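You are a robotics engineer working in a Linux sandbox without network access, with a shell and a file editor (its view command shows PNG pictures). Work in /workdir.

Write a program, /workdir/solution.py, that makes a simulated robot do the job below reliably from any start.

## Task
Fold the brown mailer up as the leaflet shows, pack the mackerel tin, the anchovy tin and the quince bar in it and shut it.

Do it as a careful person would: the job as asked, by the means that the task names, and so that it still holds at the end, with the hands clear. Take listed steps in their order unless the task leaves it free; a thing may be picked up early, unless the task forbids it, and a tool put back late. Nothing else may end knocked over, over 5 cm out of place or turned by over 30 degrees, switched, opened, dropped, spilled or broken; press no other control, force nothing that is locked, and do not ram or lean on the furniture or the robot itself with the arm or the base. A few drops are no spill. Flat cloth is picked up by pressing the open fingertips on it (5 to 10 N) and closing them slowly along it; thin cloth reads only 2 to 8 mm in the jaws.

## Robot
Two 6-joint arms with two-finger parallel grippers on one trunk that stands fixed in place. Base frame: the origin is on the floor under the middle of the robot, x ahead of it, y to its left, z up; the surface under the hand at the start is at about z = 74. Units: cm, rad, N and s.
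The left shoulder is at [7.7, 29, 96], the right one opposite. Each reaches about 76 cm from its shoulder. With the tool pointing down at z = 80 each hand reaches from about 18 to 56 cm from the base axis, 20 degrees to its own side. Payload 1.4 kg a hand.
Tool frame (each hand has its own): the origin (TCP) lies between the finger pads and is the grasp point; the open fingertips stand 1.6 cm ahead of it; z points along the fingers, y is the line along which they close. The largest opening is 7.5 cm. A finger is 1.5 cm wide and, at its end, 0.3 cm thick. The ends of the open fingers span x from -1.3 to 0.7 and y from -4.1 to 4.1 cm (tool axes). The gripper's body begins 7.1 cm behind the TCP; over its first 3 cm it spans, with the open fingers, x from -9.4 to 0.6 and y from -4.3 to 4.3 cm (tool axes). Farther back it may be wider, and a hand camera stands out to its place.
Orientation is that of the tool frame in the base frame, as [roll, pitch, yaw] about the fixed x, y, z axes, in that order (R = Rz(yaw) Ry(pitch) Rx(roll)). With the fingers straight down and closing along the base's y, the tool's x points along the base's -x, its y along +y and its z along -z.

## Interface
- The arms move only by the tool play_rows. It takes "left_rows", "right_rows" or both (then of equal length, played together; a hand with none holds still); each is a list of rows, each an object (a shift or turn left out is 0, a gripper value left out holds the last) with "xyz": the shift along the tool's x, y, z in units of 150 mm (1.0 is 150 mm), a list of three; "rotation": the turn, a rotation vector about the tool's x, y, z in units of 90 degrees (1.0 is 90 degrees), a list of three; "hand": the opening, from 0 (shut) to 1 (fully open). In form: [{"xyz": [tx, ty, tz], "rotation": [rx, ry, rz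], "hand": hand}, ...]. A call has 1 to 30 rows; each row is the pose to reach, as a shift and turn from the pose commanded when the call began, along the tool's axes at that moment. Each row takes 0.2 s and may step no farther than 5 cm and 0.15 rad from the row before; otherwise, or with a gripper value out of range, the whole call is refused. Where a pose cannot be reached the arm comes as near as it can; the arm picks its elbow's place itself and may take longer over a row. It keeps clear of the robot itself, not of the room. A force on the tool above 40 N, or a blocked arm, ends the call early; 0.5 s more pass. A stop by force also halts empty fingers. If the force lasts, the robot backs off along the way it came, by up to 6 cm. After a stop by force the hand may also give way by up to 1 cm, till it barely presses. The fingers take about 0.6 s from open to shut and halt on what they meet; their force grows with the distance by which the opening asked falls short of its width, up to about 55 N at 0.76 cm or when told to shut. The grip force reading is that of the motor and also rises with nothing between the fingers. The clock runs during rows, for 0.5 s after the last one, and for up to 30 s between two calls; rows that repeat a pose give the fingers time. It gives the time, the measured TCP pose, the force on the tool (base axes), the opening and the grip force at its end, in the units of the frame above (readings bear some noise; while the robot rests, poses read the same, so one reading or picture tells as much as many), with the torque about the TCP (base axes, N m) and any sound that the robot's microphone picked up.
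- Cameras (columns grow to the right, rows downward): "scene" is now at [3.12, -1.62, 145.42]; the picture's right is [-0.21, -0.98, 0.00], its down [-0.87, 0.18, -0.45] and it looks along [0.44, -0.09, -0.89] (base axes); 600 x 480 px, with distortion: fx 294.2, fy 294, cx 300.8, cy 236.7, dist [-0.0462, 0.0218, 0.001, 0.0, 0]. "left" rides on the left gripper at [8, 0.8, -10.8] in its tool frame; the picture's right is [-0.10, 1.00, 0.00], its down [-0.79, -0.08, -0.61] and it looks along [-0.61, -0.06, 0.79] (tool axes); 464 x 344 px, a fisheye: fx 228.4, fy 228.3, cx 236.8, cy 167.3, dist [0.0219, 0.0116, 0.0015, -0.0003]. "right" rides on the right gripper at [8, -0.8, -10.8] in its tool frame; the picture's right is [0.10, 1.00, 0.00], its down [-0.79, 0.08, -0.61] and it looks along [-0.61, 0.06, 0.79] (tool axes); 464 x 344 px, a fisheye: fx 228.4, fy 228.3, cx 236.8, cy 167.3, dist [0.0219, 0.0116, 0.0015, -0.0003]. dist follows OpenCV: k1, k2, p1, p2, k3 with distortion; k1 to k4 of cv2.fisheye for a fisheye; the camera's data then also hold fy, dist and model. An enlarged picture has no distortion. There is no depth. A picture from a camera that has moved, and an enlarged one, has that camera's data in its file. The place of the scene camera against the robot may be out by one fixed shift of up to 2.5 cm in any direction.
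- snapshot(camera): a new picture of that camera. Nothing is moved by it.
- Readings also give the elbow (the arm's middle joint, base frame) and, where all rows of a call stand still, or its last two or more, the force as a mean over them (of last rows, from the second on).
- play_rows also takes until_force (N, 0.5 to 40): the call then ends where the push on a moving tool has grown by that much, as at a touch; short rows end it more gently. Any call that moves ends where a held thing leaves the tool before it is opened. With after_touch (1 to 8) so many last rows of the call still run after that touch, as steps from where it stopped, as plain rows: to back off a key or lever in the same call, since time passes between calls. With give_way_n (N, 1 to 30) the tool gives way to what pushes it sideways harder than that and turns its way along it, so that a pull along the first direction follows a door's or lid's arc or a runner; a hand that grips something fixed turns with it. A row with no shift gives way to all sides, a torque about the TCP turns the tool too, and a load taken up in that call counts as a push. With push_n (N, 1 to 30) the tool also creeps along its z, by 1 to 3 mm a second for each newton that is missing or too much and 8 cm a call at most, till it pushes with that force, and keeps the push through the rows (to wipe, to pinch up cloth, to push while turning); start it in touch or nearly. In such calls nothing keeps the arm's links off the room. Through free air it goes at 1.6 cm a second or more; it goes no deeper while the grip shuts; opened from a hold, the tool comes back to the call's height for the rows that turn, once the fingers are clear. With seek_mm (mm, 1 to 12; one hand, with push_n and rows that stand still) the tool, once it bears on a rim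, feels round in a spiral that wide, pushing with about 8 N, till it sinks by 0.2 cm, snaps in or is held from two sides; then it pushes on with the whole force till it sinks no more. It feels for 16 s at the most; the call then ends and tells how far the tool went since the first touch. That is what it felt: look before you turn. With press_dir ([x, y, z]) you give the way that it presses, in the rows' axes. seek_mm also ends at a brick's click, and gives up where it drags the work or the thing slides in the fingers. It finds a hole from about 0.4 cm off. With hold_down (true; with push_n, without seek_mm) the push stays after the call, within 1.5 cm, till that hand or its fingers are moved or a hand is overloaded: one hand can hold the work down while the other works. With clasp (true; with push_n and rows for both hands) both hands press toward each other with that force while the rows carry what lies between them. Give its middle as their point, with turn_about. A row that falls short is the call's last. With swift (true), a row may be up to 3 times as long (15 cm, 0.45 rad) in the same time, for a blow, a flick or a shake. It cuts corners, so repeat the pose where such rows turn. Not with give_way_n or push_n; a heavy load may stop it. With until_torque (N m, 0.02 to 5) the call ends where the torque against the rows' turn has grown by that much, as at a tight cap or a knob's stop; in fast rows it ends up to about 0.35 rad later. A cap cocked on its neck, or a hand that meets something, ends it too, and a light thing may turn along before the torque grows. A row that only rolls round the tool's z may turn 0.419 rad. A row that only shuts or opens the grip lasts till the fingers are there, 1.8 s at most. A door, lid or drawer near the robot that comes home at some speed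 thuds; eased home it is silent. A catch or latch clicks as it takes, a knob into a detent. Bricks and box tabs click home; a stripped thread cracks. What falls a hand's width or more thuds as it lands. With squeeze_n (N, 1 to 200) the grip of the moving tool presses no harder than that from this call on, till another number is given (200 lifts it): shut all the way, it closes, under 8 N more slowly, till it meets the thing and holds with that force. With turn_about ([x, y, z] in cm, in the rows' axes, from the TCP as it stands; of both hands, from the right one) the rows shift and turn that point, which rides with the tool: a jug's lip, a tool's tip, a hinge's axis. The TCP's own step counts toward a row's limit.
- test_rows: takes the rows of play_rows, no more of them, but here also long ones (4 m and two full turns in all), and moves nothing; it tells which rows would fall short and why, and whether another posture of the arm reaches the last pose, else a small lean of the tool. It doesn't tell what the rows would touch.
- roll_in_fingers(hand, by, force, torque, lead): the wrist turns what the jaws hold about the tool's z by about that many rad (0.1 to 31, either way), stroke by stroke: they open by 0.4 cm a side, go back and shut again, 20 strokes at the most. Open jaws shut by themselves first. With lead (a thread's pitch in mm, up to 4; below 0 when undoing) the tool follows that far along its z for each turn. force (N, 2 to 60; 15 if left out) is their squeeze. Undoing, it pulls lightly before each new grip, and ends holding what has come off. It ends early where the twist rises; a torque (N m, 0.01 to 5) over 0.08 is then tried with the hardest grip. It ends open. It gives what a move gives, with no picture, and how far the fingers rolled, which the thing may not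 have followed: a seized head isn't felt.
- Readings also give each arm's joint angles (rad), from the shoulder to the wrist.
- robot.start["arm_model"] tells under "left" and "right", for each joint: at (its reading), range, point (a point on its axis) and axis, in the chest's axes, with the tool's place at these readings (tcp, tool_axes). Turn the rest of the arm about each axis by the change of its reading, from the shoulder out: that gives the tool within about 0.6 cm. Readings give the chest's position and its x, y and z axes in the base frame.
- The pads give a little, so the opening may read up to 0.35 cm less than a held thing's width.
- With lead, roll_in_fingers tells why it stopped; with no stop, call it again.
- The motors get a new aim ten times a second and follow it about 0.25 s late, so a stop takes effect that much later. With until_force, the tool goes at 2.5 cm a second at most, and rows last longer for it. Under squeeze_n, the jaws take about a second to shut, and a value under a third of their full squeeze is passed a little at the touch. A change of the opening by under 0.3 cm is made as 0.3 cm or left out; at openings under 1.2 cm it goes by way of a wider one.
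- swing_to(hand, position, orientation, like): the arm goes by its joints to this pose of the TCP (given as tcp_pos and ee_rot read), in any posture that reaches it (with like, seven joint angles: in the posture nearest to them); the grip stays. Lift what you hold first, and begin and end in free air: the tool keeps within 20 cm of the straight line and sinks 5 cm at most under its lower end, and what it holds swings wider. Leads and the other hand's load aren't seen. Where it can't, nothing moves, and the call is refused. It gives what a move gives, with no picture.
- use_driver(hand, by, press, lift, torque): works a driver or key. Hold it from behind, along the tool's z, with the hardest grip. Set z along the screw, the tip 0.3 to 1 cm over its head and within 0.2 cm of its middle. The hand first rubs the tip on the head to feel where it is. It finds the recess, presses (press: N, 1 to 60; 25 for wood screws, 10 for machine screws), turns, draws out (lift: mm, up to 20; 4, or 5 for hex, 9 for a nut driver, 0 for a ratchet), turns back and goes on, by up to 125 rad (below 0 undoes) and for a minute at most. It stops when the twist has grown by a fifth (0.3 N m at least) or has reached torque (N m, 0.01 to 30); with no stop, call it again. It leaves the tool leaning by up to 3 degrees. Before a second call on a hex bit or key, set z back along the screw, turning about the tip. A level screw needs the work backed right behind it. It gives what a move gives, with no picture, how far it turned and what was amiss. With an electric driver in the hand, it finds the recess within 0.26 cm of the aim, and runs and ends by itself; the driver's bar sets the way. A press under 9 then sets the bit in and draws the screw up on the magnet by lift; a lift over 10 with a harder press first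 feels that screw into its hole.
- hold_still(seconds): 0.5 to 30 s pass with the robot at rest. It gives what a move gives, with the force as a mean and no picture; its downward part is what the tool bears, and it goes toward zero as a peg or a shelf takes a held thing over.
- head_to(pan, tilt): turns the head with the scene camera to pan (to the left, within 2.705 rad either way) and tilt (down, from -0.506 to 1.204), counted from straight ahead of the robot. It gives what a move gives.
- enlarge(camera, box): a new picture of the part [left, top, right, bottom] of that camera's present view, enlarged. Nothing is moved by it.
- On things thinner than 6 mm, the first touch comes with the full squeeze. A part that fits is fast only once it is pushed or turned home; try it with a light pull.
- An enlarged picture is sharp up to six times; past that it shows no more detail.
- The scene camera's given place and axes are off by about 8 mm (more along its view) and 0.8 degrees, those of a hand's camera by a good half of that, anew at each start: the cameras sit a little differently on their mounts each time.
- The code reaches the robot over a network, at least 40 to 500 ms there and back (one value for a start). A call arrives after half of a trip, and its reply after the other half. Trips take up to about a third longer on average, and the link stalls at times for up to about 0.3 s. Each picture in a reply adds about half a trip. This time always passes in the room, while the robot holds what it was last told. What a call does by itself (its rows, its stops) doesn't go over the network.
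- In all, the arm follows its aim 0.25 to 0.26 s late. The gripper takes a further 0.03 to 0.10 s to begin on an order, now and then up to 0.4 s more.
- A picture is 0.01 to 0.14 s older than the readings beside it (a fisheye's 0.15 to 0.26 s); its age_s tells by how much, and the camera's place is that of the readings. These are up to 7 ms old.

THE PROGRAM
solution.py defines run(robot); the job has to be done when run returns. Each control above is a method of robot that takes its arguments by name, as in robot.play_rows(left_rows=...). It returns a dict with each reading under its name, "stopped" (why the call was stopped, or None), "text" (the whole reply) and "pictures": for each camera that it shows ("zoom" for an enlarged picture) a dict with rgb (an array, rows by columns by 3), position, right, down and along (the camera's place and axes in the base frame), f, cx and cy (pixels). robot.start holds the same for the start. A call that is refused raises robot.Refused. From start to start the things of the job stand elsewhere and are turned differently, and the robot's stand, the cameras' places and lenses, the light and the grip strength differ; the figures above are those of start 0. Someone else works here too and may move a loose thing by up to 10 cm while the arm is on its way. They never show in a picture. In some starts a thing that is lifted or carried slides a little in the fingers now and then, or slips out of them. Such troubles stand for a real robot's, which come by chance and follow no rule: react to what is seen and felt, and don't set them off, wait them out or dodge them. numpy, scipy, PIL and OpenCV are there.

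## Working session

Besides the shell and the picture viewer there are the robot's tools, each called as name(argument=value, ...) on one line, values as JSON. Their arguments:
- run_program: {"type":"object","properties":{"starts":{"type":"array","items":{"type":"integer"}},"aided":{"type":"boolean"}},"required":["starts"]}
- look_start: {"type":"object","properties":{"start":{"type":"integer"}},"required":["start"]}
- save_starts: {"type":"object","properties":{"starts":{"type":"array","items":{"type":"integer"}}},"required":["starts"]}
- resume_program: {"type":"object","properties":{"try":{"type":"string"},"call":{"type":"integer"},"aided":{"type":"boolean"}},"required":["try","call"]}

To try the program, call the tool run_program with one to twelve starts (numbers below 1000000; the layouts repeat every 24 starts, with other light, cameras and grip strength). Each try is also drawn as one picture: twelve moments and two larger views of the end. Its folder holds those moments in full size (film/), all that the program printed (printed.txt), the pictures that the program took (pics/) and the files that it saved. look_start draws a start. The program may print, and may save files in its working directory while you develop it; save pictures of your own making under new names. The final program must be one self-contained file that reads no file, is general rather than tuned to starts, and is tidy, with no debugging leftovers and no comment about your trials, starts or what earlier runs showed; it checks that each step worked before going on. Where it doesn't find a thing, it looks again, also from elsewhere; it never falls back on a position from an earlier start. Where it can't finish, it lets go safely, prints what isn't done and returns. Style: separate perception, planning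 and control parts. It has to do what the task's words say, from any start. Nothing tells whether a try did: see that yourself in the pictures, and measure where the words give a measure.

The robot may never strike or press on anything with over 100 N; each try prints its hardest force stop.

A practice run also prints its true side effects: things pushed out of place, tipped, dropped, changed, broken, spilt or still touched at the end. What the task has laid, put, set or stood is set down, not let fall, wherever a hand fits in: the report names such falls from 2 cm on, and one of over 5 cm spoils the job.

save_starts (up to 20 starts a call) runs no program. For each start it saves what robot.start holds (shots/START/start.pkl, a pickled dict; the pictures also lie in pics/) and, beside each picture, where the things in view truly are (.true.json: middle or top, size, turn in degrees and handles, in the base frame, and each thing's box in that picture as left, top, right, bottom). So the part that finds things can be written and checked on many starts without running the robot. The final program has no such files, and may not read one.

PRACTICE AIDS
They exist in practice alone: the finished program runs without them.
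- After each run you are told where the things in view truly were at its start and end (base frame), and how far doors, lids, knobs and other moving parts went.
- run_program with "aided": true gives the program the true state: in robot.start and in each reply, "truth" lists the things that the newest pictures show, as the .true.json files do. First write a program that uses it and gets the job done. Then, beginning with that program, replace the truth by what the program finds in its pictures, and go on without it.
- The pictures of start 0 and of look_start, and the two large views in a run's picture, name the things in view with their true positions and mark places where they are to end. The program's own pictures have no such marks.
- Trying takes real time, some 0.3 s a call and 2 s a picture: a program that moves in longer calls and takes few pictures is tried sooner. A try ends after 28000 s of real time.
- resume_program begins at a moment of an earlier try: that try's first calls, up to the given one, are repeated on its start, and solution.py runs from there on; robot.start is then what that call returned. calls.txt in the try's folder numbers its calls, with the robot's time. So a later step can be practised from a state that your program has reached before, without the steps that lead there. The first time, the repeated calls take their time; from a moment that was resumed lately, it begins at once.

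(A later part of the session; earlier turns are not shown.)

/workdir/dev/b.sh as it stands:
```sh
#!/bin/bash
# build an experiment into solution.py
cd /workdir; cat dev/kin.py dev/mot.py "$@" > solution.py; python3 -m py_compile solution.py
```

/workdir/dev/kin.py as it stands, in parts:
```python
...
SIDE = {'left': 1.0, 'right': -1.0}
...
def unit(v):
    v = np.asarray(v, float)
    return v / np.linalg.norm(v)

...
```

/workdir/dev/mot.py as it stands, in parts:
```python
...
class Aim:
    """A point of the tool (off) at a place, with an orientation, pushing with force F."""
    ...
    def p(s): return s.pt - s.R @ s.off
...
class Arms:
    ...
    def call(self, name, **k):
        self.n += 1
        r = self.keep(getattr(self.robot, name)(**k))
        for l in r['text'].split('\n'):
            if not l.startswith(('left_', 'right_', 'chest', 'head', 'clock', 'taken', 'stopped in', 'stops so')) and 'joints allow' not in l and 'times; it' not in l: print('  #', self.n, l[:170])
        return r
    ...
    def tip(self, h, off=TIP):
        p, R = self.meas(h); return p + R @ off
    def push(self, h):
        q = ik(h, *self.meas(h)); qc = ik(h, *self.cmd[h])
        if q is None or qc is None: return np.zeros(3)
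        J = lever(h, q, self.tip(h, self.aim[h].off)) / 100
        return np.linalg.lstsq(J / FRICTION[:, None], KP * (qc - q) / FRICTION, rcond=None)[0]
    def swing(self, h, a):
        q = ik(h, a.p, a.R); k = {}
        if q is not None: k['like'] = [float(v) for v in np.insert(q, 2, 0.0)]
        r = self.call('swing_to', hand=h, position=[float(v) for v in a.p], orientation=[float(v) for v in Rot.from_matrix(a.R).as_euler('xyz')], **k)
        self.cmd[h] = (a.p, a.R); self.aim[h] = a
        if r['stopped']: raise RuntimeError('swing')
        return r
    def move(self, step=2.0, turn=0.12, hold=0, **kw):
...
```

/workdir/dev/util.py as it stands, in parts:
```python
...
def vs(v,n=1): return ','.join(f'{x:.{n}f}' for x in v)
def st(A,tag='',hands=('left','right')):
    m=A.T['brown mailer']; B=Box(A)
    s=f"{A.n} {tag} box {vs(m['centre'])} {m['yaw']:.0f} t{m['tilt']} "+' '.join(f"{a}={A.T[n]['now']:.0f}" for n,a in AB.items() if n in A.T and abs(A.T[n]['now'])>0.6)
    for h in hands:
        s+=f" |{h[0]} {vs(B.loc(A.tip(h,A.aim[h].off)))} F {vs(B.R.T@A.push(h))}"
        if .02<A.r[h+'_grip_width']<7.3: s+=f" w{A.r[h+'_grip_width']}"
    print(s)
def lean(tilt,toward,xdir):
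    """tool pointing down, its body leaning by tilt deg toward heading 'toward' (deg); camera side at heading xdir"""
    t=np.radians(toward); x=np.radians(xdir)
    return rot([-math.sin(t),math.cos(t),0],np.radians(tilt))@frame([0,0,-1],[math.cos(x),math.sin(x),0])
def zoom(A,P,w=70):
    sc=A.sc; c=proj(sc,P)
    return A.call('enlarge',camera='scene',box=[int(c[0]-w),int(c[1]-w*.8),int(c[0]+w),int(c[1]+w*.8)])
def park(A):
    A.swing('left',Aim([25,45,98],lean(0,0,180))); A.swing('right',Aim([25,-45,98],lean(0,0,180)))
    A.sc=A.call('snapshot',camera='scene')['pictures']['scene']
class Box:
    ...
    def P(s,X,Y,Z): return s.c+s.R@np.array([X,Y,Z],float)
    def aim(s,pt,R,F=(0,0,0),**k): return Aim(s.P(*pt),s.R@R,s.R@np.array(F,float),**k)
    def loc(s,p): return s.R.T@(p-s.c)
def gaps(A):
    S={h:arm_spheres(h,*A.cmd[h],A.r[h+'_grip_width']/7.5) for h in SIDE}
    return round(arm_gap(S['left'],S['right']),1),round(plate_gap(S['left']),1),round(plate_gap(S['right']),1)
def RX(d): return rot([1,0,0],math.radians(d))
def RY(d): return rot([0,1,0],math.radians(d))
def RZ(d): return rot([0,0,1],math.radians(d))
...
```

resume_program(try="027_start23", call=21, aided=true)

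```text
start 23: the program ran to its end; ended at 97 s after 22 calls; force stops 0; side effects: prize box is still touched; picture: runs/030_start23/film.png
truly, at the start (base frame, cm): brown mailer middle [43.9, 2.1, 74.1], turned 170.0 degrees; mackerel tin middle [63.2, 33.2, 75.0], turned 96.0 degrees; brown mailer inside top [43.8, 1.7, 74.3], turned 170.0 degrees; anchovy tin middle [47.4, 36.6, 74.9], turned -20.0 degrees; quince bar middle [51.7, -30.6, 74.9], turned 93.0 degrees; brown mailer right back ear middle [29.5, -4.8, 74.1], turned to 0.0 degrees (shut 90.0, open 0.0); brown mailer right lid wing middle [29.1, -14.6, 74.1], turned to 0.0 degrees (shut 90.0, open 0.0); brown mailer right front ear middle [32.9, 13.7, 74.1], turned to -0.0 degrees (shut 90.0, open 0.0); brown mailer back wall middle [42.2, -7.3, 74.1], turned to -0.0 degrees (shut 90.0, open 0.0); brown mailer lid middle [40.5, -16.5, 74.1], turned to 0.0 degrees (shut 90.0, open 0.0); brown mailer right outer wall middle [30.6, 4.5, 74.1], turned to -0.0 degrees (shut 90.0, open 0.0); brown mailer right wall top middle [27.2, 5.2, 74.1], turned to 0.0 degrees (shut 90.0, open 0.0); brown mailer right inner wall middle [23.8, 5.8, 74.1], turned to 0.0 degrees (shut 90.0, open 0.0); brown mailer front wall middle [45.6, 11.5, 74.1], turned to 0.0 degrees (shut 90.0, open 0.0); brown mailer tuck flap middle [38.8, -25.4, 74.1], turned to -0.0 degrees (shut 90.0, open 0.0); brown mailer left lid wing middle [51.8, -18.7, 74.1], turned to 0.0 degrees (shut 90.0, open 0.0)
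truly, at the end (base frame, cm): brown mailer middle [43.8, 2.0, 74.1], turned 170.0 degrees; mackerel tin middle [63.2, 33.2, 75.0], turned 96.0 degrees; brown mailer inside top [43.8, 1.6, 74.3], turned 170.0 degrees; anchovy tin middle [47.4, 36.6, 74.9], turned -20.0 degrees; quince bar middle [51.7, -30.6, 74.9], turned 93.0 degrees; brown mailer back wall middle [42.1, -7.4, 74.1], turned to 0.0 degrees (shut 90.0, open 0.0); brown mailer front wall middle [45.1, 9.0, 77.2], turned to 77.6 degrees (shut 90.0, open 0.0); brown mailer right front ear middle [32.4, 11.3, 77.1], turned to -1.0 degrees (shut 90.0, open 0.0); brown mailer right back ear middle [29.5, -5.0, 74.2], turned to 0.0 degrees (shut 90.0, open 0.0); brown mailer right outer wall middle [30.5, 4.4, 74.2], turned to 0.0 degrees (shut 90.0, open 0.0); brown mailer lid middle [40.4, -16.6, 74.1], turned to -0.0 degrees (shut 90.0, open 0.0); brown mailer right wall top middle [27.1, 5.1, 74.2], turned to -0.0 degrees (shut 90.0, open 0.0); brown mailer left back ear middle [54.8, -9.5, 74.2], turned to 0.0 degrees (shut 90.0, open 0.0); brown mailer left outer wall middle [57.1, -0.4, 74.2], turned to 0.0 degrees (shut 90.0, open 0.0); brown mailer right lid wing middle [29.1, -14.7, 74.2], turned to 0.0 degrees (shut 90.0, open 0.0); brown mailer left front ear middle [57.7, 6.7, 77.1], turned to -1.0 degrees (shut 90.0, open 0.0)
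truly, parts that move: brown mailer right back ear turns from 90 (shut) to 0 (open) degrees: 0 at the start, 0 to 0 on the way, 0 at the end; brown mailer right lid wing turns from 90 (shut) to 0 (open) degrees: 0 at the start, 0 to 0 on the way, 0 at the end; brown mailer right front ear turns from 90 (shut) to 0 (open) degrees: -0 at the start, -7.3 to -0 on the way, -1 at the end; brown mailer back wall turns from 90 (shut) to 0 (open) degrees: -0 at the start, -0 to -0 on the way, 0 at the end; brown mailer lid turns from 90 (shut) to 0 (open) degrees: 0 at the start, 0 to 0 on the way, -0 at the end; brown mailer right outer wall turns from 90 (shut) to 0 (open) degrees: -0 at the start, -0 to -0 on the way, 0 at the end; brown mailer right wall top turns from 90 (shut) to 0 (open) degrees: 0 at the start, 0 to 0 on the way, -0 at the end; brown mailer right inner wall turns from 90 (shut) to 0 (open) degrees: 0 at the start, 0 to 0 on the way, -0 at the end
7 under box 43.8,2.1,74.1 170 t0 F=10 |l 3.1,-12.3,0.3 F 0.3,4.3,-3.2
8 30 box 43.8,2.1,74.1 170 t0 F=27 |l 3.1,-11.5,2.1 F 0.4,4.7,0.1
9 60 box 43.8,2.1,74.1 170 t0 F=39 |l 3.2,-10.8,3.3 F 0.1,7.5,-0.9
10 90 box 43.8,2.1,74.1 170 t0 F=71 |l 3.1,-8.0,4.3 F 0.1,5.9,-0.6
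11 rel box 43.8,2.1,74.1 170 t0 F=37
12 120 box 43.8,2.1,74.1 170 t0 F=86 |l 3.4,-6.7,3.1 F 0.3,6.6,-1.5
13 rel box 43.8,2.0,74.1 170 t0 F=43
14 135 box 43.8,2.0,74.1 170 t0 F=110 |l 3.6,-5.6,2.8 F 0.5,5.4,-2.6
15 rel box 43.8,2.0,74.1 170 t0 F=56
16 150 box 43.8,2.0,74.1 170 t0 F=126 |l 3.7,-4.8,2.6 F -0.2,5.4,-4.6
17 rel box 43.8,2.0,74.1 170 t0 F=65
18 165 box 43.8,2.0,74.1 170 t0 F=136 lfe=-2 rfe=-2 |l 3.8,-4.2,2.6 F -0.4,5.3,-8.2
19 rel box 43.8,2.0,74.1 170 t0 F=72 lfe=-1 rfe=-1
20 175 box 43.8,2.0,74.1 170 t0 F=138 lfe=-7 rfe=-7 |l 3.9,-3.9,2.6 F -0.5,5.3,-11.1
21 rel box 43.8,2.0,74.1 170 t0 F=78 lfe=-1 rfe=-1
```

```bash
cd /workdir
tail -2 runs/030_start23/calls.txt; cat > dev/e1.py <<'E'
def run(robot):
    A=Arms(robot); A.sc=A.call('snapshot',camera='scene')['pictures']['scene']; B=Box(A)
    f=lambda Y,Z,F=(0,0,0),tl=45,**k:B.aim((3.5,Y,Z),lean(tl,-90,0),F,**k)
    A.swing('left',f(-12,4))
    def arc(a,r=4.8,T=0):
        c,s=math.cos(math.radians(a)),math.sin(math.radians(a))
        return f(-6.4-r*c-.4*s,.4+r*s-.3*c,(0,T*s,T*c),tl=np.interp(a,[90,160],[45,30]))
    for top,T,wait in ((135,5,0),(135,5,20),(150,8,0),(150,8,10),(165,12,0),(170,18,0)):
        A.move(left=[arc(a,T=T*min(1,a/120)) for a in range(60,top,15)]+[arc(top,T=T)],step=2,hold=2); st(A,top,['left'])
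        if wait: A.call('hold_still',seconds=wait); st(A,'wait',['left'])
        A.move(left=[arc(a) for a in range(135,40,-15)],step=2); st(A,'rel',[])
    A.call('hold_still',seconds=25); st(A,'wait',[])
    zoom(A,B.P(0,0,3),60)
E
dev/b.sh dev/util.py dev/e1.py
```

```text
42 96.4 s play_rows
43 96.6 s enlarge
```

resume_program(try="030_start23", call=42, aided=true)

```text
start 23: the program ran to its end; ended at 189 s after 18 calls; force stops 0; side effects: prize box is still touched; prize box front is still touched; picture: runs/031_start23/film.png
truly, at the start (base frame, cm): brown mailer middle [43.9, 2.1, 74.1], turned 170.0 degrees; mackerel tin middle [63.2, 33.2, 75.0], turned 96.0 degrees; brown mailer inside top [43.8, 1.7, 74.3], turned 170.0 degrees; anchovy tin middle [47.4, 36.6, 74.9], turned -20.0 degrees; quince bar middle [51.7, -30.6, 74.9], turned 93.0 degrees; brown mailer right back ear middle [29.5, -4.8, 74.1], turned to 0.0 degrees (shut 90.0, open 0.0); brown mailer right lid wing middle [29.1, -14.6, 74.1], turned to 0.0 degrees (shut 90.0, open 0.0); brown mailer right front ear middle [32.9, 13.7, 74.1], turned to -0.0 degrees (shut 90.0, open 0.0); brown mailer back wall middle [42.2, -7.3, 74.1], turned to -0.0 degrees (shut 90.0, open 0.0); brown mailer lid middle [40.5, -16.5, 74.1], turned to 0.0 degrees (shut 90.0, open 0.0); brown mailer right outer wall middle [30.6, 4.5, 74.1], turned to -0.0 degrees (shut 90.0, open 0.0); brown mailer right wall top middle [27.2, 5.2, 74.1], turned to 0.0 degrees (shut 90.0, open 0.0); brown mailer right inner wall middle [23.8, 5.8, 74.1], turned to 0.0 degrees (shut 90.0, open 0.0); brown mailer front wall middle [45.6, 11.5, 74.1], turned to 0.0 degrees (shut 90.0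, open 0.0); brown mailer tuck flap middle [38.8, -25.4, 74.1], turned to -0.0 degrees (shut 90.0, open 0.0); brown mailer left lid wing middle [51.8, -18.7, 74.1], turned to 0.0 degrees (shut 90.0, open 0.0)
truly, at the end (base frame, cm): brown mailer middle [43.8, 2.1, 74.1], turned 170.0 degrees; mackerel tin middle [63.2, 33.2, 75.0], turned 96.0 degrees; brown mailer inside top [43.8, 1.7, 74.3], turned 170.0 degrees; anchovy tin middle [47.4, 36.6, 74.9], turned -20.0 degrees; quince bar middle [51.7, -30.6, 74.9], turned 93.0 degrees; brown mailer front wall middle [45.3, 10.3, 76.6], turned to 51.3 degrees (shut 90.0, open 0.0); brown mailer back wall middle [42.1, -7.3, 74.1], turned to 0.0 degrees (shut 90.0, open 0.0); brown mailer right front ear middle [32.7, 12.7, 76.3], turned to -5.5 degrees (shut 90.0, open 0.0); brown mailer right back ear middle [29.5, -4.9, 74.2], turned to 0.0 degrees (shut 90.0, open 0.0); brown mailer right outer wall middle [30.6, 4.5, 74.2], turned to 0.3 degrees (shut 90.0, open 0.0); brown mailer lid middle [40.5, -16.6, 74.1], turned to -0.0 degrees (shut 90.0, open 0.0); brown mailer right wall top middle [27.1, 5.1, 74.2], turned to -0.0 degrees (shut 90.0, open 0.0); brown mailer left back ear middle [54.8, -9.5, 74.2], turned to 0.0 degrees (shut 90.0, open 0.0); brown mailer left outer wall middle [57.1, -0.3, 74.2], turned to 0.2 degrees (shut 90.0, open 0.0); brown mailer right lid wing middle [29.1, -14.7, 74.2], turned to 0.0 degrees (shut 90.0, open 0.0); brown mailer left front ear middle [58.0, 8.2, 76.3], turned to -5.5 degrees (shut 90.0, open 0.0)
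truly, parts that move: brown mailer right back ear turns from 90 (shut) to 0 (open) degrees: 0 at the start, 0 to 0 on the way, 0 at the end; brown mailer right lid wing turns from 90 (shut) to 0 (open) degrees: 0 at the start, 0 to 0 on the way, 0 at the end; brown mailer right front ear turns from 90 (shut) to 0 (open) degrees: -0 at the start, -39.6 to -0 on the way, -5.5 at the end; brown mailer back wall turns from 90 (shut) to 0 (open) degrees: -0 at the start, -0 to -0 on the way, 0 at the end; brown mailer lid turns from 90 (shut) to 0 (open) degrees: 0 at the start, 0 to 0 on the way, -0 at the end; brown mailer right outer wall turns from 90 (shut) to 0 (open) degrees: -0 at the start, -0 to 0.3 on the way, 0.3 at the end; brown mailer right wall top turns from 90 (shut) to 0 (open) degrees: 0 at the start, 0 to 0 on the way, -0 at the end; brown mailer right inner wall turns from 90 (shut) to 0 (open) degrees: 0 at the start, 0 to 0 on the way, -0 at the end
3 135 box 43.8,2.0,74.1 170 t0 F=135 lfe=-2 rfe=-2 |l 3.8,-3.0,3.7 F 0.2,2.5,-3.6
4 rel box 43.8,2.0,74.1 170 t0 F=78 lfe=-1 rfe=-1
5 135 box 43.8,2.0,74.1 170 t0 F=136 lfe=-3 rfe=-3 |l 3.8,-3.0,3.6 F 0.2,2.4,-3.4
6 wait box 43.8,2.0,74.1 170 t0 F=136 lfe=-3 rfe=-3 |l 3.8,-3.0,3.6 F 0.2,2.4,-3.4
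7 rel box 43.8,2.0,74.1 170 t0 F=80 lfe=-1 rfe=-1
8 150 box 43.8,2.0,74.1 170 t0 F=142 lfe=-16 rfe=-16 |l 4.0,-2.3,3.5 F -0.6,4.8,-9.9
9 rel box 43.8,2.0,74.1 170 t0 F=82 lfe=-3 rfe=-3
10 150 box 43.8,2.0,74.1 170 t0 F=143 lfe=-3 rfe=-17 |l 4.1,-2.2,3.5 F -0.5,4.6,-10.1
11 wait box 43.8,2.0,74.1 170 t0 F=144 lfe=-21 rfe=-21 |l 4.0,-2.2,3.4 F -0.5,4.1,-9.2
12 rel box 43.8,2.0,74.1 170 t0 F=86 lfe=-9 rfe=-9
13 165 box 43.8,2.0,74.1 170 t0 F=150 lfe=-40 rfe=-40 |l 4.2,-1.1,3.2 F -0.7,3.4,-15.8
14 rel box 43.8,2.0,74.1 170 t0 F=88 lfe=-22 rfe=-22
15 170 box 43.8,2.0,74.1 170 t0 F=77 lfe=-22 rfe=-22 |l 4.7,-2.2,0.2 F -0.6,1.7,-12.1
16 rel box 43.8,2.1,74.1 170 t0 F=51 lfe=-6 rfe=-6
17 wait box 43.8,2.1,74.1 170 t0 F=51 lfe=-6 rfe=-6
```

```bash
cd /workdir
cat > dev/e1.py <<'E'
def run(robot):
    A=Arms(robot); park(A); B=Box(A)
    RH=lean(40,90,0)
    A.swing('right',B.aim((2,0,7),RH))
    A.move(right=B.aim((2,0,2),RH,g=0),squeeze_n=200)
    A.move(right=B.aim((2,0,.5),RH,[0,0,-5]),step=0.7)
    hp=B.loc(A.tip('right'))
    hold=lambda N:B.aim(hp,RH,[0,-N,-22])
    A.move(right=hold(0),step=0.7)
    R=lean(12,-90,0); k=-np.sign(R[1,1]); off=(0,k*3.85,1.6)
    f=lambda Y,Z,F=(0,0,0),tl=0:B.aim((3.5,Y,Z),RX(tl)@R,F,off=off)
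    A.swing('left',f(-17,8)); A.call('snapshot',camera='scene')
    for al,sd,yw,N in ((12,-7,-10,7),(12,-7,-10,4),(12,-12,-20,7),(20,-7,-10,7),(12,-15,0,7),(12,-25,-25,7),(30,-7,-10,7),(12,0,-10,7),(12,0,0,7),(12,7,10,7),(12,0,10,7),(8,-7,-10,7)):
        R=RZ(yw)@RY(sd)@lean(al,-90,0)
        A.move(left=[f(-14.5,3),f(-13.8,1),f(-13.8,0,(0,0,-5))],right=hold(0),step=1.5); z0=B.loc(A.tip('left',off))[2]
        A.move(left=f(-12.7,z0,(0,N+1,-4)),right=hold(N*.7),step=.7); _,y0,z1=B.loc(A.tip('left',off))
        out=[]
        for Z in (.2,.5,.8,1.1,1.4,1.7,2,2.3):
            A.move(left=f(y0,z0+Z,(0,N,3))); a=A.T['front wall']['now']; p=B.loc(A.tip('left',off))
            out.append(f'{a:.0f}/{p[2]-z1:.1f}')
            if p[1]>-11.5: out.append('SLIP'); break
            if a>8: break
        print(al,sd,yw,N,vs([z0,z1,y0]),*out)
        y,z=B.loc(A.tip('left',off))[1:]
        A.move(left=[f(y,z),f(min(y,-11)-2,z+1.5),f(-11,2),f(-11,.3,(0,0,-6)),f(-11,2)],right=hold(0),step=2)
        if A.T['front wall']['now']>1.5: print('set'); break
E
dev/b.sh dev/util.py dev/e1.py
```

```text
(no output)
```

run_program(starts=[23], aided=true)

```text
start 23: the program crashed; ended at 84 s after 54 calls; force stops 0; side effects: prize box is still touched; picture: runs/032_start23/film.png
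truly, at the start (base frame, cm): brown mailer middle [43.9, 2.1, 74.1], turned 170.0 degrees; mackerel tin middle [63.2, 33.2, 75.0], turned 96.0 degrees; brown mailer inside top [43.8, 1.7, 74.3], turned 170.0 degrees; anchovy tin middle [47.4, 36.6, 74.9], turned -20.0 degrees; quince bar middle [51.7, -30.6, 74.9], turned 93.0 degrees; brown mailer right back ear middle [29.5, -4.8, 74.1], turned to 0.0 degrees (shut 90.0, open 0.0); brown mailer right lid wing middle [29.1, -14.6, 74.1], turned to 0.0 degrees (shut 90.0, open 0.0); brown mailer right front ear middle [32.9, 13.7, 74.1], turned to -0.0 degrees (shut 90.0, open 0.0); brown mailer back wall middle [42.2, -7.3, 74.1], turned to -0.0 degrees (shut 90.0, open 0.0); brown mailer lid middle [40.5, -16.5, 74.1], turned to 0.0 degrees (shut 90.0, open 0.0); brown mailer right outer wall middle [30.6, 4.5, 74.1], turned to -0.0 degrees (shut 90.0, open 0.0); brown mailer right wall top middle [27.2, 5.2, 74.1], turned to 0.0 degrees (shut 90.0, open 0.0); brown mailer right inner wall middle [23.8, 5.8, 74.1], turned to 0.0 degrees (shut 90.0, open 0.0); brown mailer front wall middle [45.6, 11.5, 74.1], turned to 0.0 degrees (shut 90.0, open 0.0); brown mailer tuck flap middle [38.8, -25.4, 74.1], turned to -0.0 degrees (shut 90.0, open 0.0); brown mailer left lid wing middle [51.8, -18.7, 74.1], turned to 0.0 degrees (shut 90.0, open 0.0)
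truly, at the end (base frame, cm): brown mailer middle [43.9, 2.1, 74.1], turned 170.0 degrees; mackerel tin middle [63.2, 33.2, 75.0], turned 96.0 degrees; brown mailer inside top [43.8, 1.7, 74.3], turned 170.0 degrees; anchovy tin middle [47.4, 36.6, 74.9], turned -20.0 degrees; quince bar middle [51.7, -30.6, 74.9], turned 93.0 degrees; brown mailer front wall middle [45.6, 11.5, 74.1], turned to 0.0 degrees (shut 90.0, open 0.0); brown mailer back wall middle [42.2, -7.3, 74.1], turned to 0.0 degrees (shut 90.0, open 0.0); brown mailer right front ear middle [32.9, 13.7, 74.2], turned to 0.0 degrees (shut 90.0, open 0.0); brown mailer right outer wall middle [30.6, 4.5, 74.1], turned to 0.0 degrees (shut 90.0, open 0.0); brown mailer right back ear middle [29.5, -4.8, 74.1], turned to 0.0 degrees (shut 90.0, open 0.0); brown mailer right wall top middle [27.2, 5.2, 74.2], turned to -0.0 degrees (shut 90.0, open 0.0); brown mailer left outer wall middle [57.2, -0.3, 74.1], turned to 0.0 degrees (shut 90.0, open 0.0); brown mailer left front ear middle [58.2, 9.1, 74.2], turned to 0.0 degrees (shut 90.0, open 0.0); brown mailer left back ear middle [54.8, -9.5, 74.1], turned to 0.0 degrees (shut 90.0, open 0.0); brown mailer lid middle [40.5, -16.5, 74.1], turned to -0.0 degrees (shut 90.0, open 0.0); brown mailer right inner wall middle [23.8, 5.8, 74.1], turned to -0.0 degrees (shut 90.0, open 0.0)
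truly, parts that move: brown mailer right back ear turns from 90 (shut) to 0 (open) degrees: 0 at the start, 0 to 0 on the way, 0 at the end; brown mailer right lid wing turns from 90 (shut) to 0 (open) degrees: 0 at the start, 0 to 0 on the way, 0 at the end; brown mailer right front ear turns from 90 (shut) to 0 (open) degrees: -0 at the start, -0 to -0 on the way, 0 at the end; brown mailer back wall turns from 90 (shut) to 0 (open) degrees: -0 at the start, -0 to -0 on the way, 0 at the end; brown mailer lid turns from 90 (shut) to 0 (open) degrees: 0 at the start, 0 to 0 on the way, -0 at the end; brown mailer right outer wall turns from 90 (shut) to 0 (open) degrees: -0 at the start, -0 to -0 on the way, 0 at the end; brown mailer right wall top turns from 90 (shut) to 0 (open) degrees: 0 at the start, 0 to 0 on the way, -0 at the end; brown mailer right inner wall turns from 90 (shut) to 0 (open) degrees: 0 at the start, 0 to 0 on the way, -0 at the end
12 -7 -10 7 0.2,0.2,-12.7 0/0.1 1/0.2 4/0.5 5/0.7 7/0.9 9/1.1
12 -7 -10 4 0.2,0.2,-12.8 0/0.1 2/0.3 3/0.4 5/0.7 1/1.4 SLIP
12 -12 -20 7 0.4,0.4,-12.8 1/0.2 1/0.2 3/0.4 5/0.6 7/0.9 8/1.0
20 -7 -10 7 0.2,0.3,-12.6 1/0.2 1/0.3 3/0.5 5/0.6 1/1.6 SLIP
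12 -15 0 7 0.4,0.5,-12.5 0/0.1 1/0.3 3/0.4 4/0.6 6/0.8 8/1.0 -0/2.0 SLIP
  !reach left [42.1 11.8 78.7] [ 0.39  1.32  0.62  1.55  1.37 -0.  ]
  !reach left [42.  12.7 78.9] [ 0.39  1.45  0.37  1.73  1.41 -0.1 ]
  !reach left [41.8 13.6 79.1] None
  !reach left [41.8 13.3 78.1] None
  !reach left [41.7 12.9 77.1] None
  !reach left [41.7 12.9 76.1] None
  # 54 left hand out of reach, approached as far as the arm can: row 3 (row 3: joint 4 at its end (1 is at the shoulder); short by 0.8 cm and 0.105 rad)
Traceback (most recent call last):
  File "solution.py", line 242, in run
    A.move(left=[f(-14.5,3),f(-13.8,1),f(-13.8,0,(0,0,-5))],right=hold(0),step=1.5); z0=B.loc(A.tip('left',off))[2]
    ~~~~~~^^^^^^^^^^^^^^^^^^^^^^^^^^^^^^^^^^^^^^^^^^^^^^^^^^^^^^^^^^^^^^^^^^^^^^^^^
  File "solution.py", line 184, in move
    if 'out of reach' in r['text'] or r['stopped']: raise RuntimeError(str(r['stopped']))
                                                    ^^^^^^^^^^^^^^^^^^^^^^^^^^^^^^^^^^^^^
RuntimeError: None
```

```bash
cd /workdir
cat tmp/rect2.py; python3 -c "
from PIL import Image
print(Image.open('tmp/rect.png').size)"; cat shots/4/pics/000_scene.json
```

```text
import json,numpy as np,cv2
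from PIL import Image
R1=np.array([[ 0.57, -0.78,  0.245],[-0.09,  0.235,  0.97],[-0.81, -0.58,  0.06]])
R2=np.array([[-0.78, -0.58,  0.24],[ 0.23,  0.09,  0.97],[-0.58,  0.81,  0.06]])
outs=[]
for n,p0,R,ax,off in (('006',[30.11,-2.85,109.97],R1,1,0),('010',[30.08,-2.87,110],R1,1,0),('021',[29.83,-2.97,109.81],R2,0,0)):
    p=json.load(open(f'runs/005_start4/pics/{n}_zoom.json'));im=np.array(Image.open(f'runs/005_start4/pics/{n}_zoom.png').convert('RGB'))
    S=22;zs=np.arange(4,-23,-1/S);xs=np.arange(-12,12,1/S)
    Z,X=np.meshgrid(zs,xs)
    P=np.array(p0)+Z[...,None]*R[:,2]+X[...,None]*R[:,ax]-p['position']
    z=P@p['along'];u=p['f']*(P@p['right'])/z+p['cx'];v=p['f']*(P@p['down'])/z+p['cy']
    o=cv2.remap(im,u.astype('f4'),v.astype('f4'),cv2.INTER_CUBIC);o=(255*(o/255)**.5).astype('uint8')
    for k in range(-22,4,2):
        c=int((4-k)*S);o[:,c]=o[:,c]*.8;cv2.putText(o,str(k),(c,12),0,.35,(0,0,255))
    for k in range(-10,12,2):
        c=int((k+12)*S);o[c]=o[c]*.8;cv2.putText(o,str(k),(0,c),0,.35,(0,0,255))
    outs.append(o)
Image.fromarray(np.hstack(outs)).save('tmp/a.png')
(1248, 1152)
{"position": [4.09, 1.01, 146.16], "right": [0.1147, -0.9934, 0.0], "down": [-0.8434, -0.0974, -0.5283], "along": [0.5248, 0.0606, -0.849], "f": 255.0, "cx": 300.8, "cy": 236.7, "fy": 254.8, "dist": [-0.0462, 0.0218, 0.001, 0.0, 0], "model": "radial", "age_s": 0.122}
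```

```bash
cd /workdir; cat > tmp/top.py <<'E'
import json,numpy as np,cv2,sys
from PIL import Image
def projd(p,P):
    d=P-np.array(p['position']); z=d@np.array(p['along']); x=d@np.array(p['right'])/z; y=d@np.array(p['down'])/z
    k1,k2,p1,p2,k3=p.get('dist',[0]*5); r=x*x+y*y; g=1+k1*r+k2*r*r+k3*r**3
    return p['f']*(x*g+2*p1*x*y+p2*(r+2*x*x))+p['cx'],p.get('fy',p['f'])*(y*g+p1*(r+2*y*y)+2*p2*x*y)+p['cy']
S=2.3
xs=np.arange(100,12,-1/S); ys=np.arange(85,-85,-1/S); Y,X=np.meshgrid(ys,xs); P=np.stack([X,Y,X*0+74],-1)
outs=[]
for s in range(24):
    p=json.load(open(f'shots/{s}/pics/000_scene.json')); im=np.array(Image.open(f'shots/{s}/pics/000_scene.png').convert('RGB'))
    u,v=projd(p,P); o=cv2.remap(im,u.astype('f4'),v.astype('f4'),cv2.INTER_LINEAR); o=(255*(o/255)**.7).astype('uint8')
    for x in (30,50,70):
        for y in (-60,-30,0,30,60): cv2.circle(o,(int((85-y)*S),int((100-x)*S)),2,(0,0,255),-1)
    cv2.putText(o,str(s),(3,16),0,.6,(255,0,0),2); outs.append(o)
Image.fromarray(np.vstack([np.hstack(outs[i:i+4]) for i in range(0,24,4)])).save('tmp/a.png')
E
python3 tmp/top.py
```

```text
(no output)
```

View /workdir/tmp/a.png

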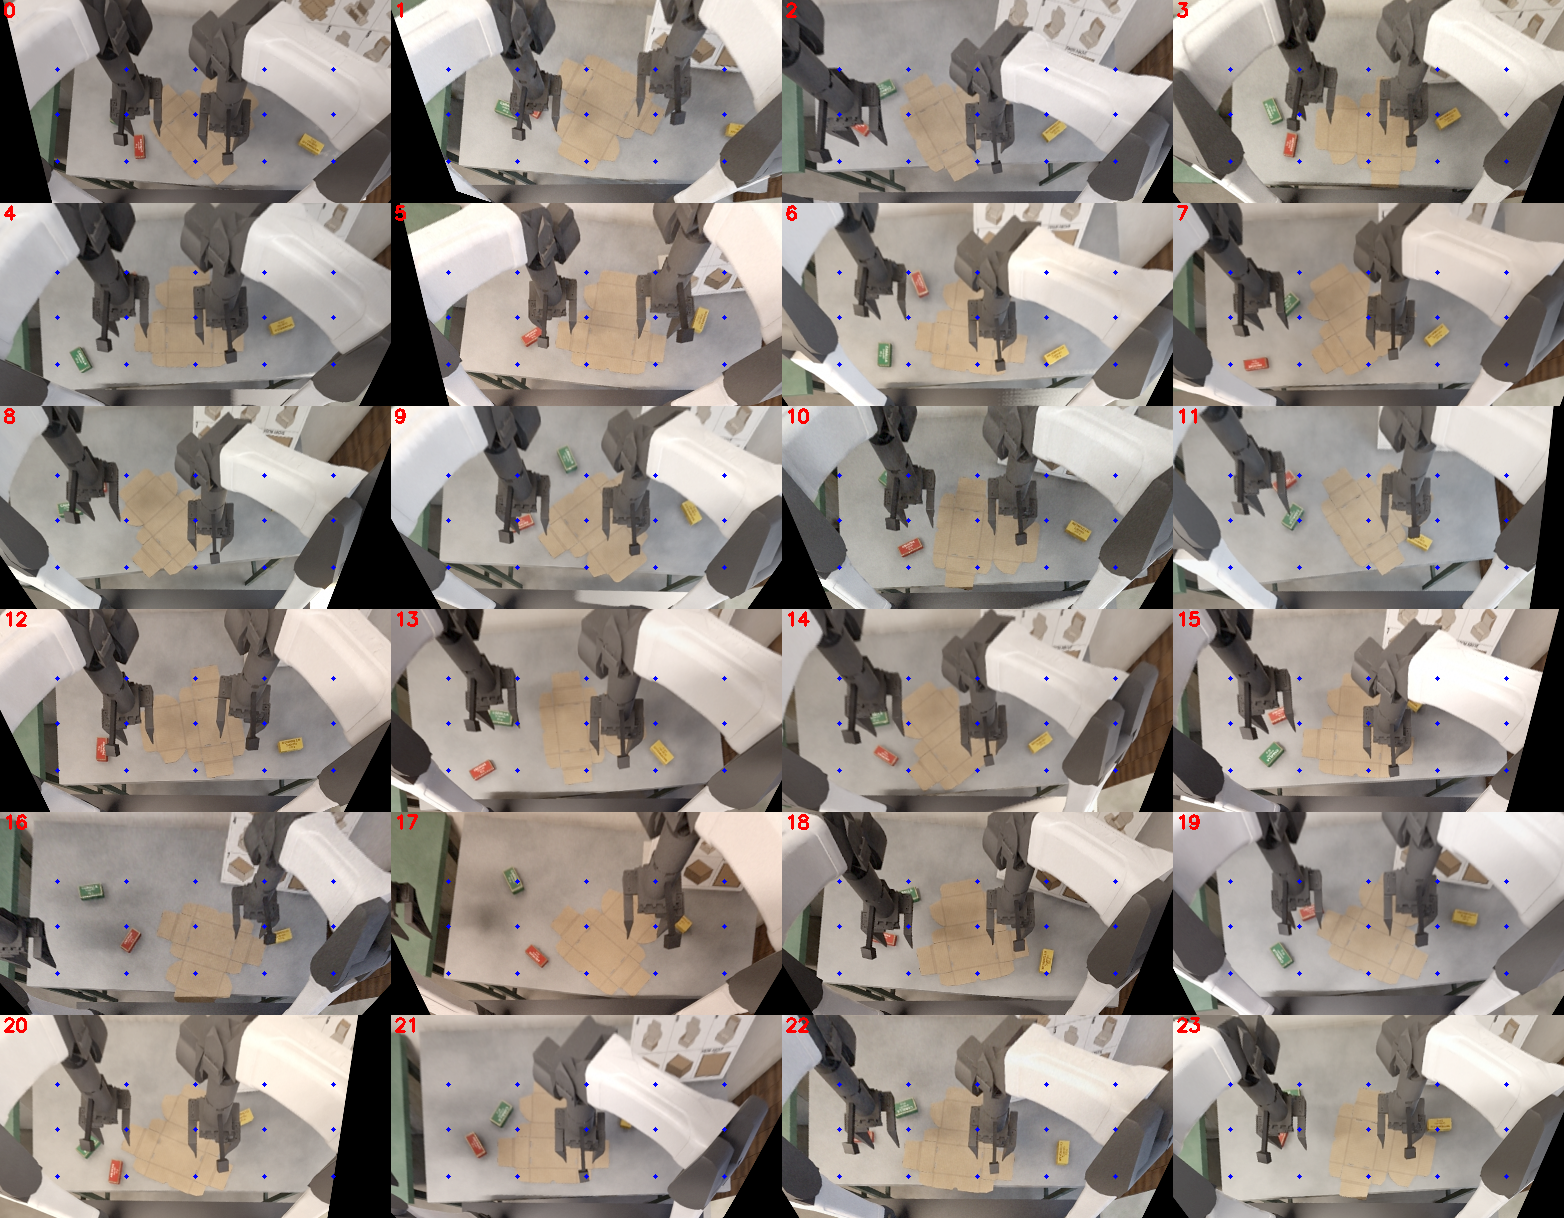

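```bash
cd /workdir
cat > dev/e1.py <<'E'
def run(robot):
    A=Arms(robot); park(A); B=Box(A)
    R={'left':lean(30,110,180),'right':lean(30,-110,180)}
    loc={'left':np.array([-9,-5,.3]),'right':np.array([9,5,.3])}
    loc={'left':np.array([-9,-5,.3]),'right':np.array([9,5,.3])}
    for h in SIDE: A.swing(h,Aim(B.P(*loc[h])+[0,0,5],R[h]))
    A.move(**{h:Aim(B.P(*loc[h])+[0,0,2],R[h],g=0) for h in SIDE},hold=3)
    A.move(**{h:Aim(B.P(*loc[h]),R[h],[0,0,-6]) for h in SIDE},step=.7); st(A,gaps(A))
    c0=B.c.copy(); y0=B.yaw; c1=np.array([39,0,74.]); y1=-150
    P=lambda h,t:c0+(c1-c0)*t+RZ(y0+(y1-y0)*t)@loc[h]
    for t0 in (0,1/3,2/3):
        A.move(**{h:[Aim(P(h,t),R[h],2.5*unit(P(h,t+.01)-P(h,t))+[0,0,-6]) for t in t0+np.arange(1,6)/15] for h in SIDE},step=1.5)
        st(A,gaps(A)); print([vs(A.tip(h)-P(h,t0+1/3)) for h in SIDE])
    A.move(**{h:[Aim(A.tip(h),R[h],[0,0,-2]),Aim(A.tip(h)+[0,0,4],R[h])] for h in SIDE}); st(A,'up',[])
E
dev/b.sh dev/util.py dev/e1.py
```

```text
(no output)
```

run_program(starts=[4], aided=true)

```text
start 4: the program ran to its end; ended at 18 s after 11 calls; force stops 0; side effects: none; picture: runs/033_start4/film.png
truly, at the start (base frame, cm): brown mailer middle [41.0, 2.1, 74.1], turned -90.0 degrees; mackerel tin middle [31.1, 48.3, 75.0], turned -151.0 degrees; brown mailer inside top [41.4, 2.1, 74.3], turned -90.0 degrees; anchovy tin middle [63.3, 25.9, 74.9], turned 11.0 degrees; quince bar middle [45.6, -37.4, 74.9], turned 110.0 degrees; brown mailer right front ear middle [31.6, -10.7, 74.1], turned to -0.0 degrees (shut 90.0, open 0.0); brown mailer left front ear middle [31.7, 15.0, 74.1], turned to -0.0 degrees (shut 90.0, open 0.0); brown mailer front wall middle [31.5, 2.1, 74.1], turned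 to 0.0 degrees (shut 90.0, open 0.0); brown mailer left outer wall middle [41.1, 15.6, 74.1], turned to 0.0 degrees (shut 90.0, open 0.0); brown mailer left wall top middle [41.1, 19.1, 74.1], turned to 0.0 degrees (shut 90.0, open 0.0); brown mailer right outer wall middle [41.0, -11.4, 74.1], turned to 0.0 degrees (shut 90.0, open 0.0); brown mailer left inner wall middle [41.1, 22.5, 74.1], turned to 0.0 degrees (shut 90.0, open 0.0); brown mailer right wall top middle [41.0, -14.9, 74.1], turned to 0.0 degrees (shut 90.0, open 0.0); brown mailer right inner wall middle [41.0, -18.3, 74.1], turned to 0.0 degrees (shut 90.0, open 0.0); brown mailer left back ear middle [50.5, 14.9, 74.1], turned to 0.0 degrees (shut 90.0, open 0.0); brown mailer right back ear middle [50.4, -10.8, 74.1], turned to 0.0 degrees (shut 90.0, open 0.0)
truly, at the end (base frame, cm): brown mailer middle [38.6, -0.2, 74.2], turned -126.0 degrees; mackerel tin middle [31.1, 48.3, 75.0], turned -151.0 degrees; brown mailer inside top [39.0, -0.4, 74.3], turned -126.0 degrees; anchovy tin middle [63.3, 25.9, 74.9], turned 11.0 degrees; quince bar middle [45.6, -37.4, 74.9], turned 110.0 degrees; brown mailer left outer wall middle [46.6, 10.7, 74.2], turned to -0.0 degrees (shut 90.0, open 0.0); brown mailer right outer wall middle [30.7, -11.1, 74.2], turned to 0.0 degrees (shut 90.0, open 0.0); brown mailer left wall top middle [48.6, 13.6, 74.2], turned to 0.0 degrees (shut 90.0, open 0.0); brown mailer right back ear middle [38.7, -16.1, 74.2], turned to 0.0 degrees (shut 90.0, open 0.0); brown mailer left front ear middle [38.6, 15.8, 74.2], turned to 0.0 degrees (shut 90.0, open 0.0); brown mailer right wall top middle [28.7, -13.9, 74.2], turned to -0.0 degrees (shut 90.0, open 0.0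); brown mailer left inner wall middle [50.6, 16.3, 74.2], turned to 0.0 degrees (shut 90.0, open 0.0); brown mailer right inner wall middle [26.6, -16.7, 74.2], turned to -0.0 degrees (shut 90.0, open 0.0); brown mailer left back ear middle [53.8, 4.7, 74.2], turned to 0.0 degrees (shut 90.0, open 0.0); brown mailer back wall middle [46.4, -5.8, 74.2], turned to -0.0 degrees (shut 90.0, open 0.0); brown mailer right front ear middle [23.5, -5.0, 74.2], turned to 0.0 degrees (shut 90.0, open 0.0)
truly, parts that move: brown mailer right front ear turns from 90 (shut) to 0 (open) degrees: -0 at the start, -0 to -0 on the way, 0 at the end; brown mailer left front ear turns from 90 (shut) to 0 (open) degrees: -0 at the start, -0 to -0 on the way, 0 at the end; brown mailer front wall turns from 90 (shut) to 0 (open) degrees: 0 at the start, 0 to 0 on the way, 0 at the end; brown mailer left outer wall turns from 90 (shut) to 0 (open) degrees: 0 at the start, 0 to 0 on the way, -0 at the end; brown mailer left wall top turns from 90 (shut) to 0 (open) degrees: 0 at the start, 0 to 0 on the way, 0 at the end; brown mailer right outer wall turns from 90 (shut) to 0 (open) degrees: 0 at the start, 0 to 0 on the way, 0 at the end; brown mailer left inner wall turns from 90 (shut) to 0 (open) degrees: 0 at the start, 0 to 0 on the way, 0 at the end; brown mailer right wall top turns from 90 (shut) to 0 (open) degrees: 0 at the start, 0 to 0 on the way, -0 at the end
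7 (21.6, 4.7, 13.7) box 41.0,2.1,74.1 -90 t0  |l -9.6,-5.6,0.4 F 2.9,1.1,-8.9 |r 9.4,4.6,0.6 F -1.8,0.9,-6.9
8 (22.6, 8.3, 8.6) box 40.8,1.2,74.1 -98 t0  |l -10.1,-4.7,0.4 F 1.2,4.3,-8.2 |r 9.6,3.4,0.4 F 1.2,-3.1,-4.8
['-1.2,0.3,0.1', '0.8,-0.1,0.1']
9 (23.2, 10.8, 4.8) box 39.8,0.2,74.1 -113 t0  |l -10.6,-2.0,0.5 F 0.2,1.9,-6.5 |r 9.6,2.8,0.5 F -0.1,-3.5,-7.2
['0.4,-0.1,0.2', '1.0,-0.3,0.2']
10 (21.0, 13.0, 2.5) box 38.9,-0.1,74.1 -125 t0  |l -10.8,-1.3,0.5 F 2.0,3.8,-8.3 |r 9.6,2.2,0.5 F -1.0,-4.4,-8.9
['-0.2,0.7,0.2', '1.5,-0.3,0.2']
11 up box 38.6,-0.2,74.2 -126 t0
```

```bash
cd /workdir; cat > dev/e1.py <<'E'
def run(robot):
    A=Arms(robot); park(A); h='right'; d=-1
    A.swing(h,Aim([42,-2,82],lean(10,-150,-150)))
    for name,R,g,F in (('side30',lean(30,-90,180),0,8),('cam25',lean(25,-150,-150),0,8),('vert',lean(0,-150,-150),0,8),('open cam20',lean(20,-150,-150),1,8),('wedge20',lean(20,-90,90+75),0,8),('cam25 15N',lean(25,-150,-150),0,15),('cam25 4N',lean(25,-150,-150),0,4),('side10',lean(10,-90,180),0,8)):
        B=Box(A); p=B.P(0,3,.3)
        A.move(right=Aim(p+[0,0,3],R,g=g),hold=3)
        A.move(right=Aim(p,R,[0,0,-F]),step=.7); t0=A.tip(h); c0=Box(A).c; p[2]=t0[2]
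        A.move(right=[Aim(p,R,[0,d*.4*F,-F]),Aim(p+[0,6*d,0],R,[0,d*.4*F,-F])],step=1.5)
        print(name,'tip',vs(A.tip(h)-t0),'box',vs(Box(A).c-c0),Box(A).yaw,'F',vs(A.push(h)))
        A.move(right=[Aim(A.tip(h),R,[0,0,-2]),Aim(A.tip(h)+[0,0,3],R)]); d=1 if Box(A).c[1]<-1 else -1
E
dev/b.sh dev/util.py dev/e1.py
```

```text
(no output)
```

run_program(starts=[4], aided=true)

```text
start 4: the program crashed; ended at 26 s after 13 calls; force stops 0; side effects: none; picture: runs/034_start4/film.png
truly, at the start (base frame, cm): brown mailer middle [41.0, 2.1, 74.1], turned -90.0 degrees; mackerel tin middle [31.1, 48.3, 75.0], turned -151.0 degrees; brown mailer inside top [41.4, 2.1, 74.3], turned -90.0 degrees; anchovy tin middle [63.3, 25.9, 74.9], turned 11.0 degrees; quince bar middle [45.6, -37.4, 74.9], turned 110.0 degrees; brown mailer right front ear middle [31.6, -10.7, 74.1], turned to -0.0 degrees (shut 90.0, open 0.0); brown mailer left front ear middle [31.7, 15.0, 74.1], turned to -0.0 degrees (shut 90.0, open 0.0); brown mailer front wall middle [31.5, 2.1, 74.1], turned to 0.0 degrees (shut 90.0, open 0.0); brown mailer left outer wall middle [41.1, 15.6, 74.1], turned to 0.0 degrees (shut 90.0, open 0.0); brown mailer left wall top middle [41.1, 19.1, 74.1], turned to 0.0 degrees (shut 90.0, open 0.0); brown mailer right outer wall middle [41.0, -11.4, 74.1], turned to 0.0 degrees (shut 90.0, open 0.0); brown mailer left inner wall middle [41.1, 22.5, 74.1], turned to 0.0 degrees (shut 90.0, open 0.0); brown mailer right wall top middle [41.0, -14.9, 74.1], turned to 0.0 degrees (shut 90.0, open 0.0); brown mailer right inner wall middle [41.0, -18.3, 74.1], turned to 0.0 degrees (shut 90.0, open 0.0); brown mailer left back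 ear middle [50.5, 14.9, 74.1], turned to 0.0 degrees (shut 90.0, open 0.0); brown mailer right back ear middle [50.4, -10.8, 74.1], turned to 0.0 degrees (shut 90.0, open 0.0)
truly, at the end (base frame, cm): brown mailer middle [42.4, 3.1, 74.1], turned -91.0 degrees; mackerel tin middle [31.1, 48.3, 75.0], turned -151.0 degrees; brown mailer inside top [42.8, 3.1, 74.3], turned -91.0 degrees; anchovy tin middle [63.3, 25.9, 74.9], turned 11.0 degrees; quince bar middle [45.6, -37.4, 74.9], turned 110.0 degrees; brown mailer back wall middle [52.0, 3.0, 74.2], turned to 0.0 degrees (shut 90.0, open 0.0); brown mailer front wall middle [32.9, 3.2, 74.2], turned to 0.0 degrees (shut 90.0, open 0.0); brown mailer left outer wall middle [42.6, 16.6, 74.2], turned to 0.0 degrees (shut 90.0, open 0.0); brown mailer right outer wall middle [42.2, -10.4, 74.2], turned to 0.0 degrees (shut 90.0, open 0.0); brown mailer left back ear middle [52.0, 15.8, 74.2], turned to 0.0 degrees (shut 90.0, open 0.0); brown mailer right back ear middle [51.7, -9.9, 74.2], turned to 0.0 degrees (shut 90.0, open 0.0); brown mailer lid middle [61.4, 2.8, 74.2], turned to -0.0 degrees (shut 90.0, open 0.0); brown mailer left wall top middle [42.7, 20.1, 74.2], turned to -0.0 degrees (shut 90.0, open 0.0); brown mailer left front ear middle [33.2, 16.1, 74.2], turned to 0.0 degrees (shut 90.0, open 0.0); brown mailer right wall top middle [42.2, -13.9, 74.2], turned to -0.0 degrees (shut 90.0, open 0.0); brown mailer right front ear middle [32.8, -9.6, 74.2], turned to 0.0 degrees (shut 90.0, open 0.0)
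truly, parts that move: brown mailer right front ear turns from 90 (shut) to 0 (open) degrees: -0 at the start, -0 to -0 on the way, 0 at the end; brown mailer left front ear turns from 90 (shut) to 0 (open) degrees: -0 at the start, -0 to -0 on the way, 0 at the end; brown mailer front wall turns from 90 (shut) to 0 (open) degrees: 0 at the start, 0 to 0 on the way, 0 at the end; brown mailer left outer wall turns from 90 (shut) to 0 (open) degrees: 0 at the start, 0 to 0 on the way, 0 at the end; brown mailer left wall top turns from 90 (shut) to 0 (open) degrees: 0 at the start, 0 to 0 on the way, -0 at the end; brown mailer right outer wall turns from 90 (shut) to 0 (open) degrees: 0 at the start, 0 to 0 on the way, 0 at the end; brown mailer left inner wall turns from 90 (shut) to 0 (open) degrees: 0 at the start, 0 to 0 on the way, 0 at the end; brown mailer right wall top turns from 90 (shut) to 0 (open) degrees: 0 at the start, 0 to 0 on the way, -0 at the end
side30 tip 0.5,-4.9,0.0 box 0.3,-4.2,0.0 -89.0 F 0.1,-4.7,-7.2
cam25 tip 0.9,6.2,0.1 box 1.1,5.3,0.0 -91.0 F 0.6,4.2,-9.6
  !reach right [45.4  3.  78.9] None
  !reach right [45.4  3.  78.9] None
  !reach right [45.4  3.  78.9] None
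  !reach right [45.4  3.  78.9] None
  # 13 right hand out of reach, approached as far as the arm can: row 4 (row 4: the arm can't take that pose from this posture; short by 0.6 cm and 0.087 rad)
Traceback (most recent call last):
  File "solution.py", line 233, in run
    A.move(right=Aim(p+[0,0,3],R,g=g),hold=3)
    ~~~~~~^^^^^^^^^^^^^^^^^^^^^^^^^^^^^^^^^^^
  File "solution.py", line 184, in move
    if 'out of reach' in r['text'] or r['stopped']: raise RuntimeError(str(r['stopped']))
                                                    ^^^^^^^^^^^^^^^^^^^^^^^^^^^^^^^^^^^^^
RuntimeError: None
```

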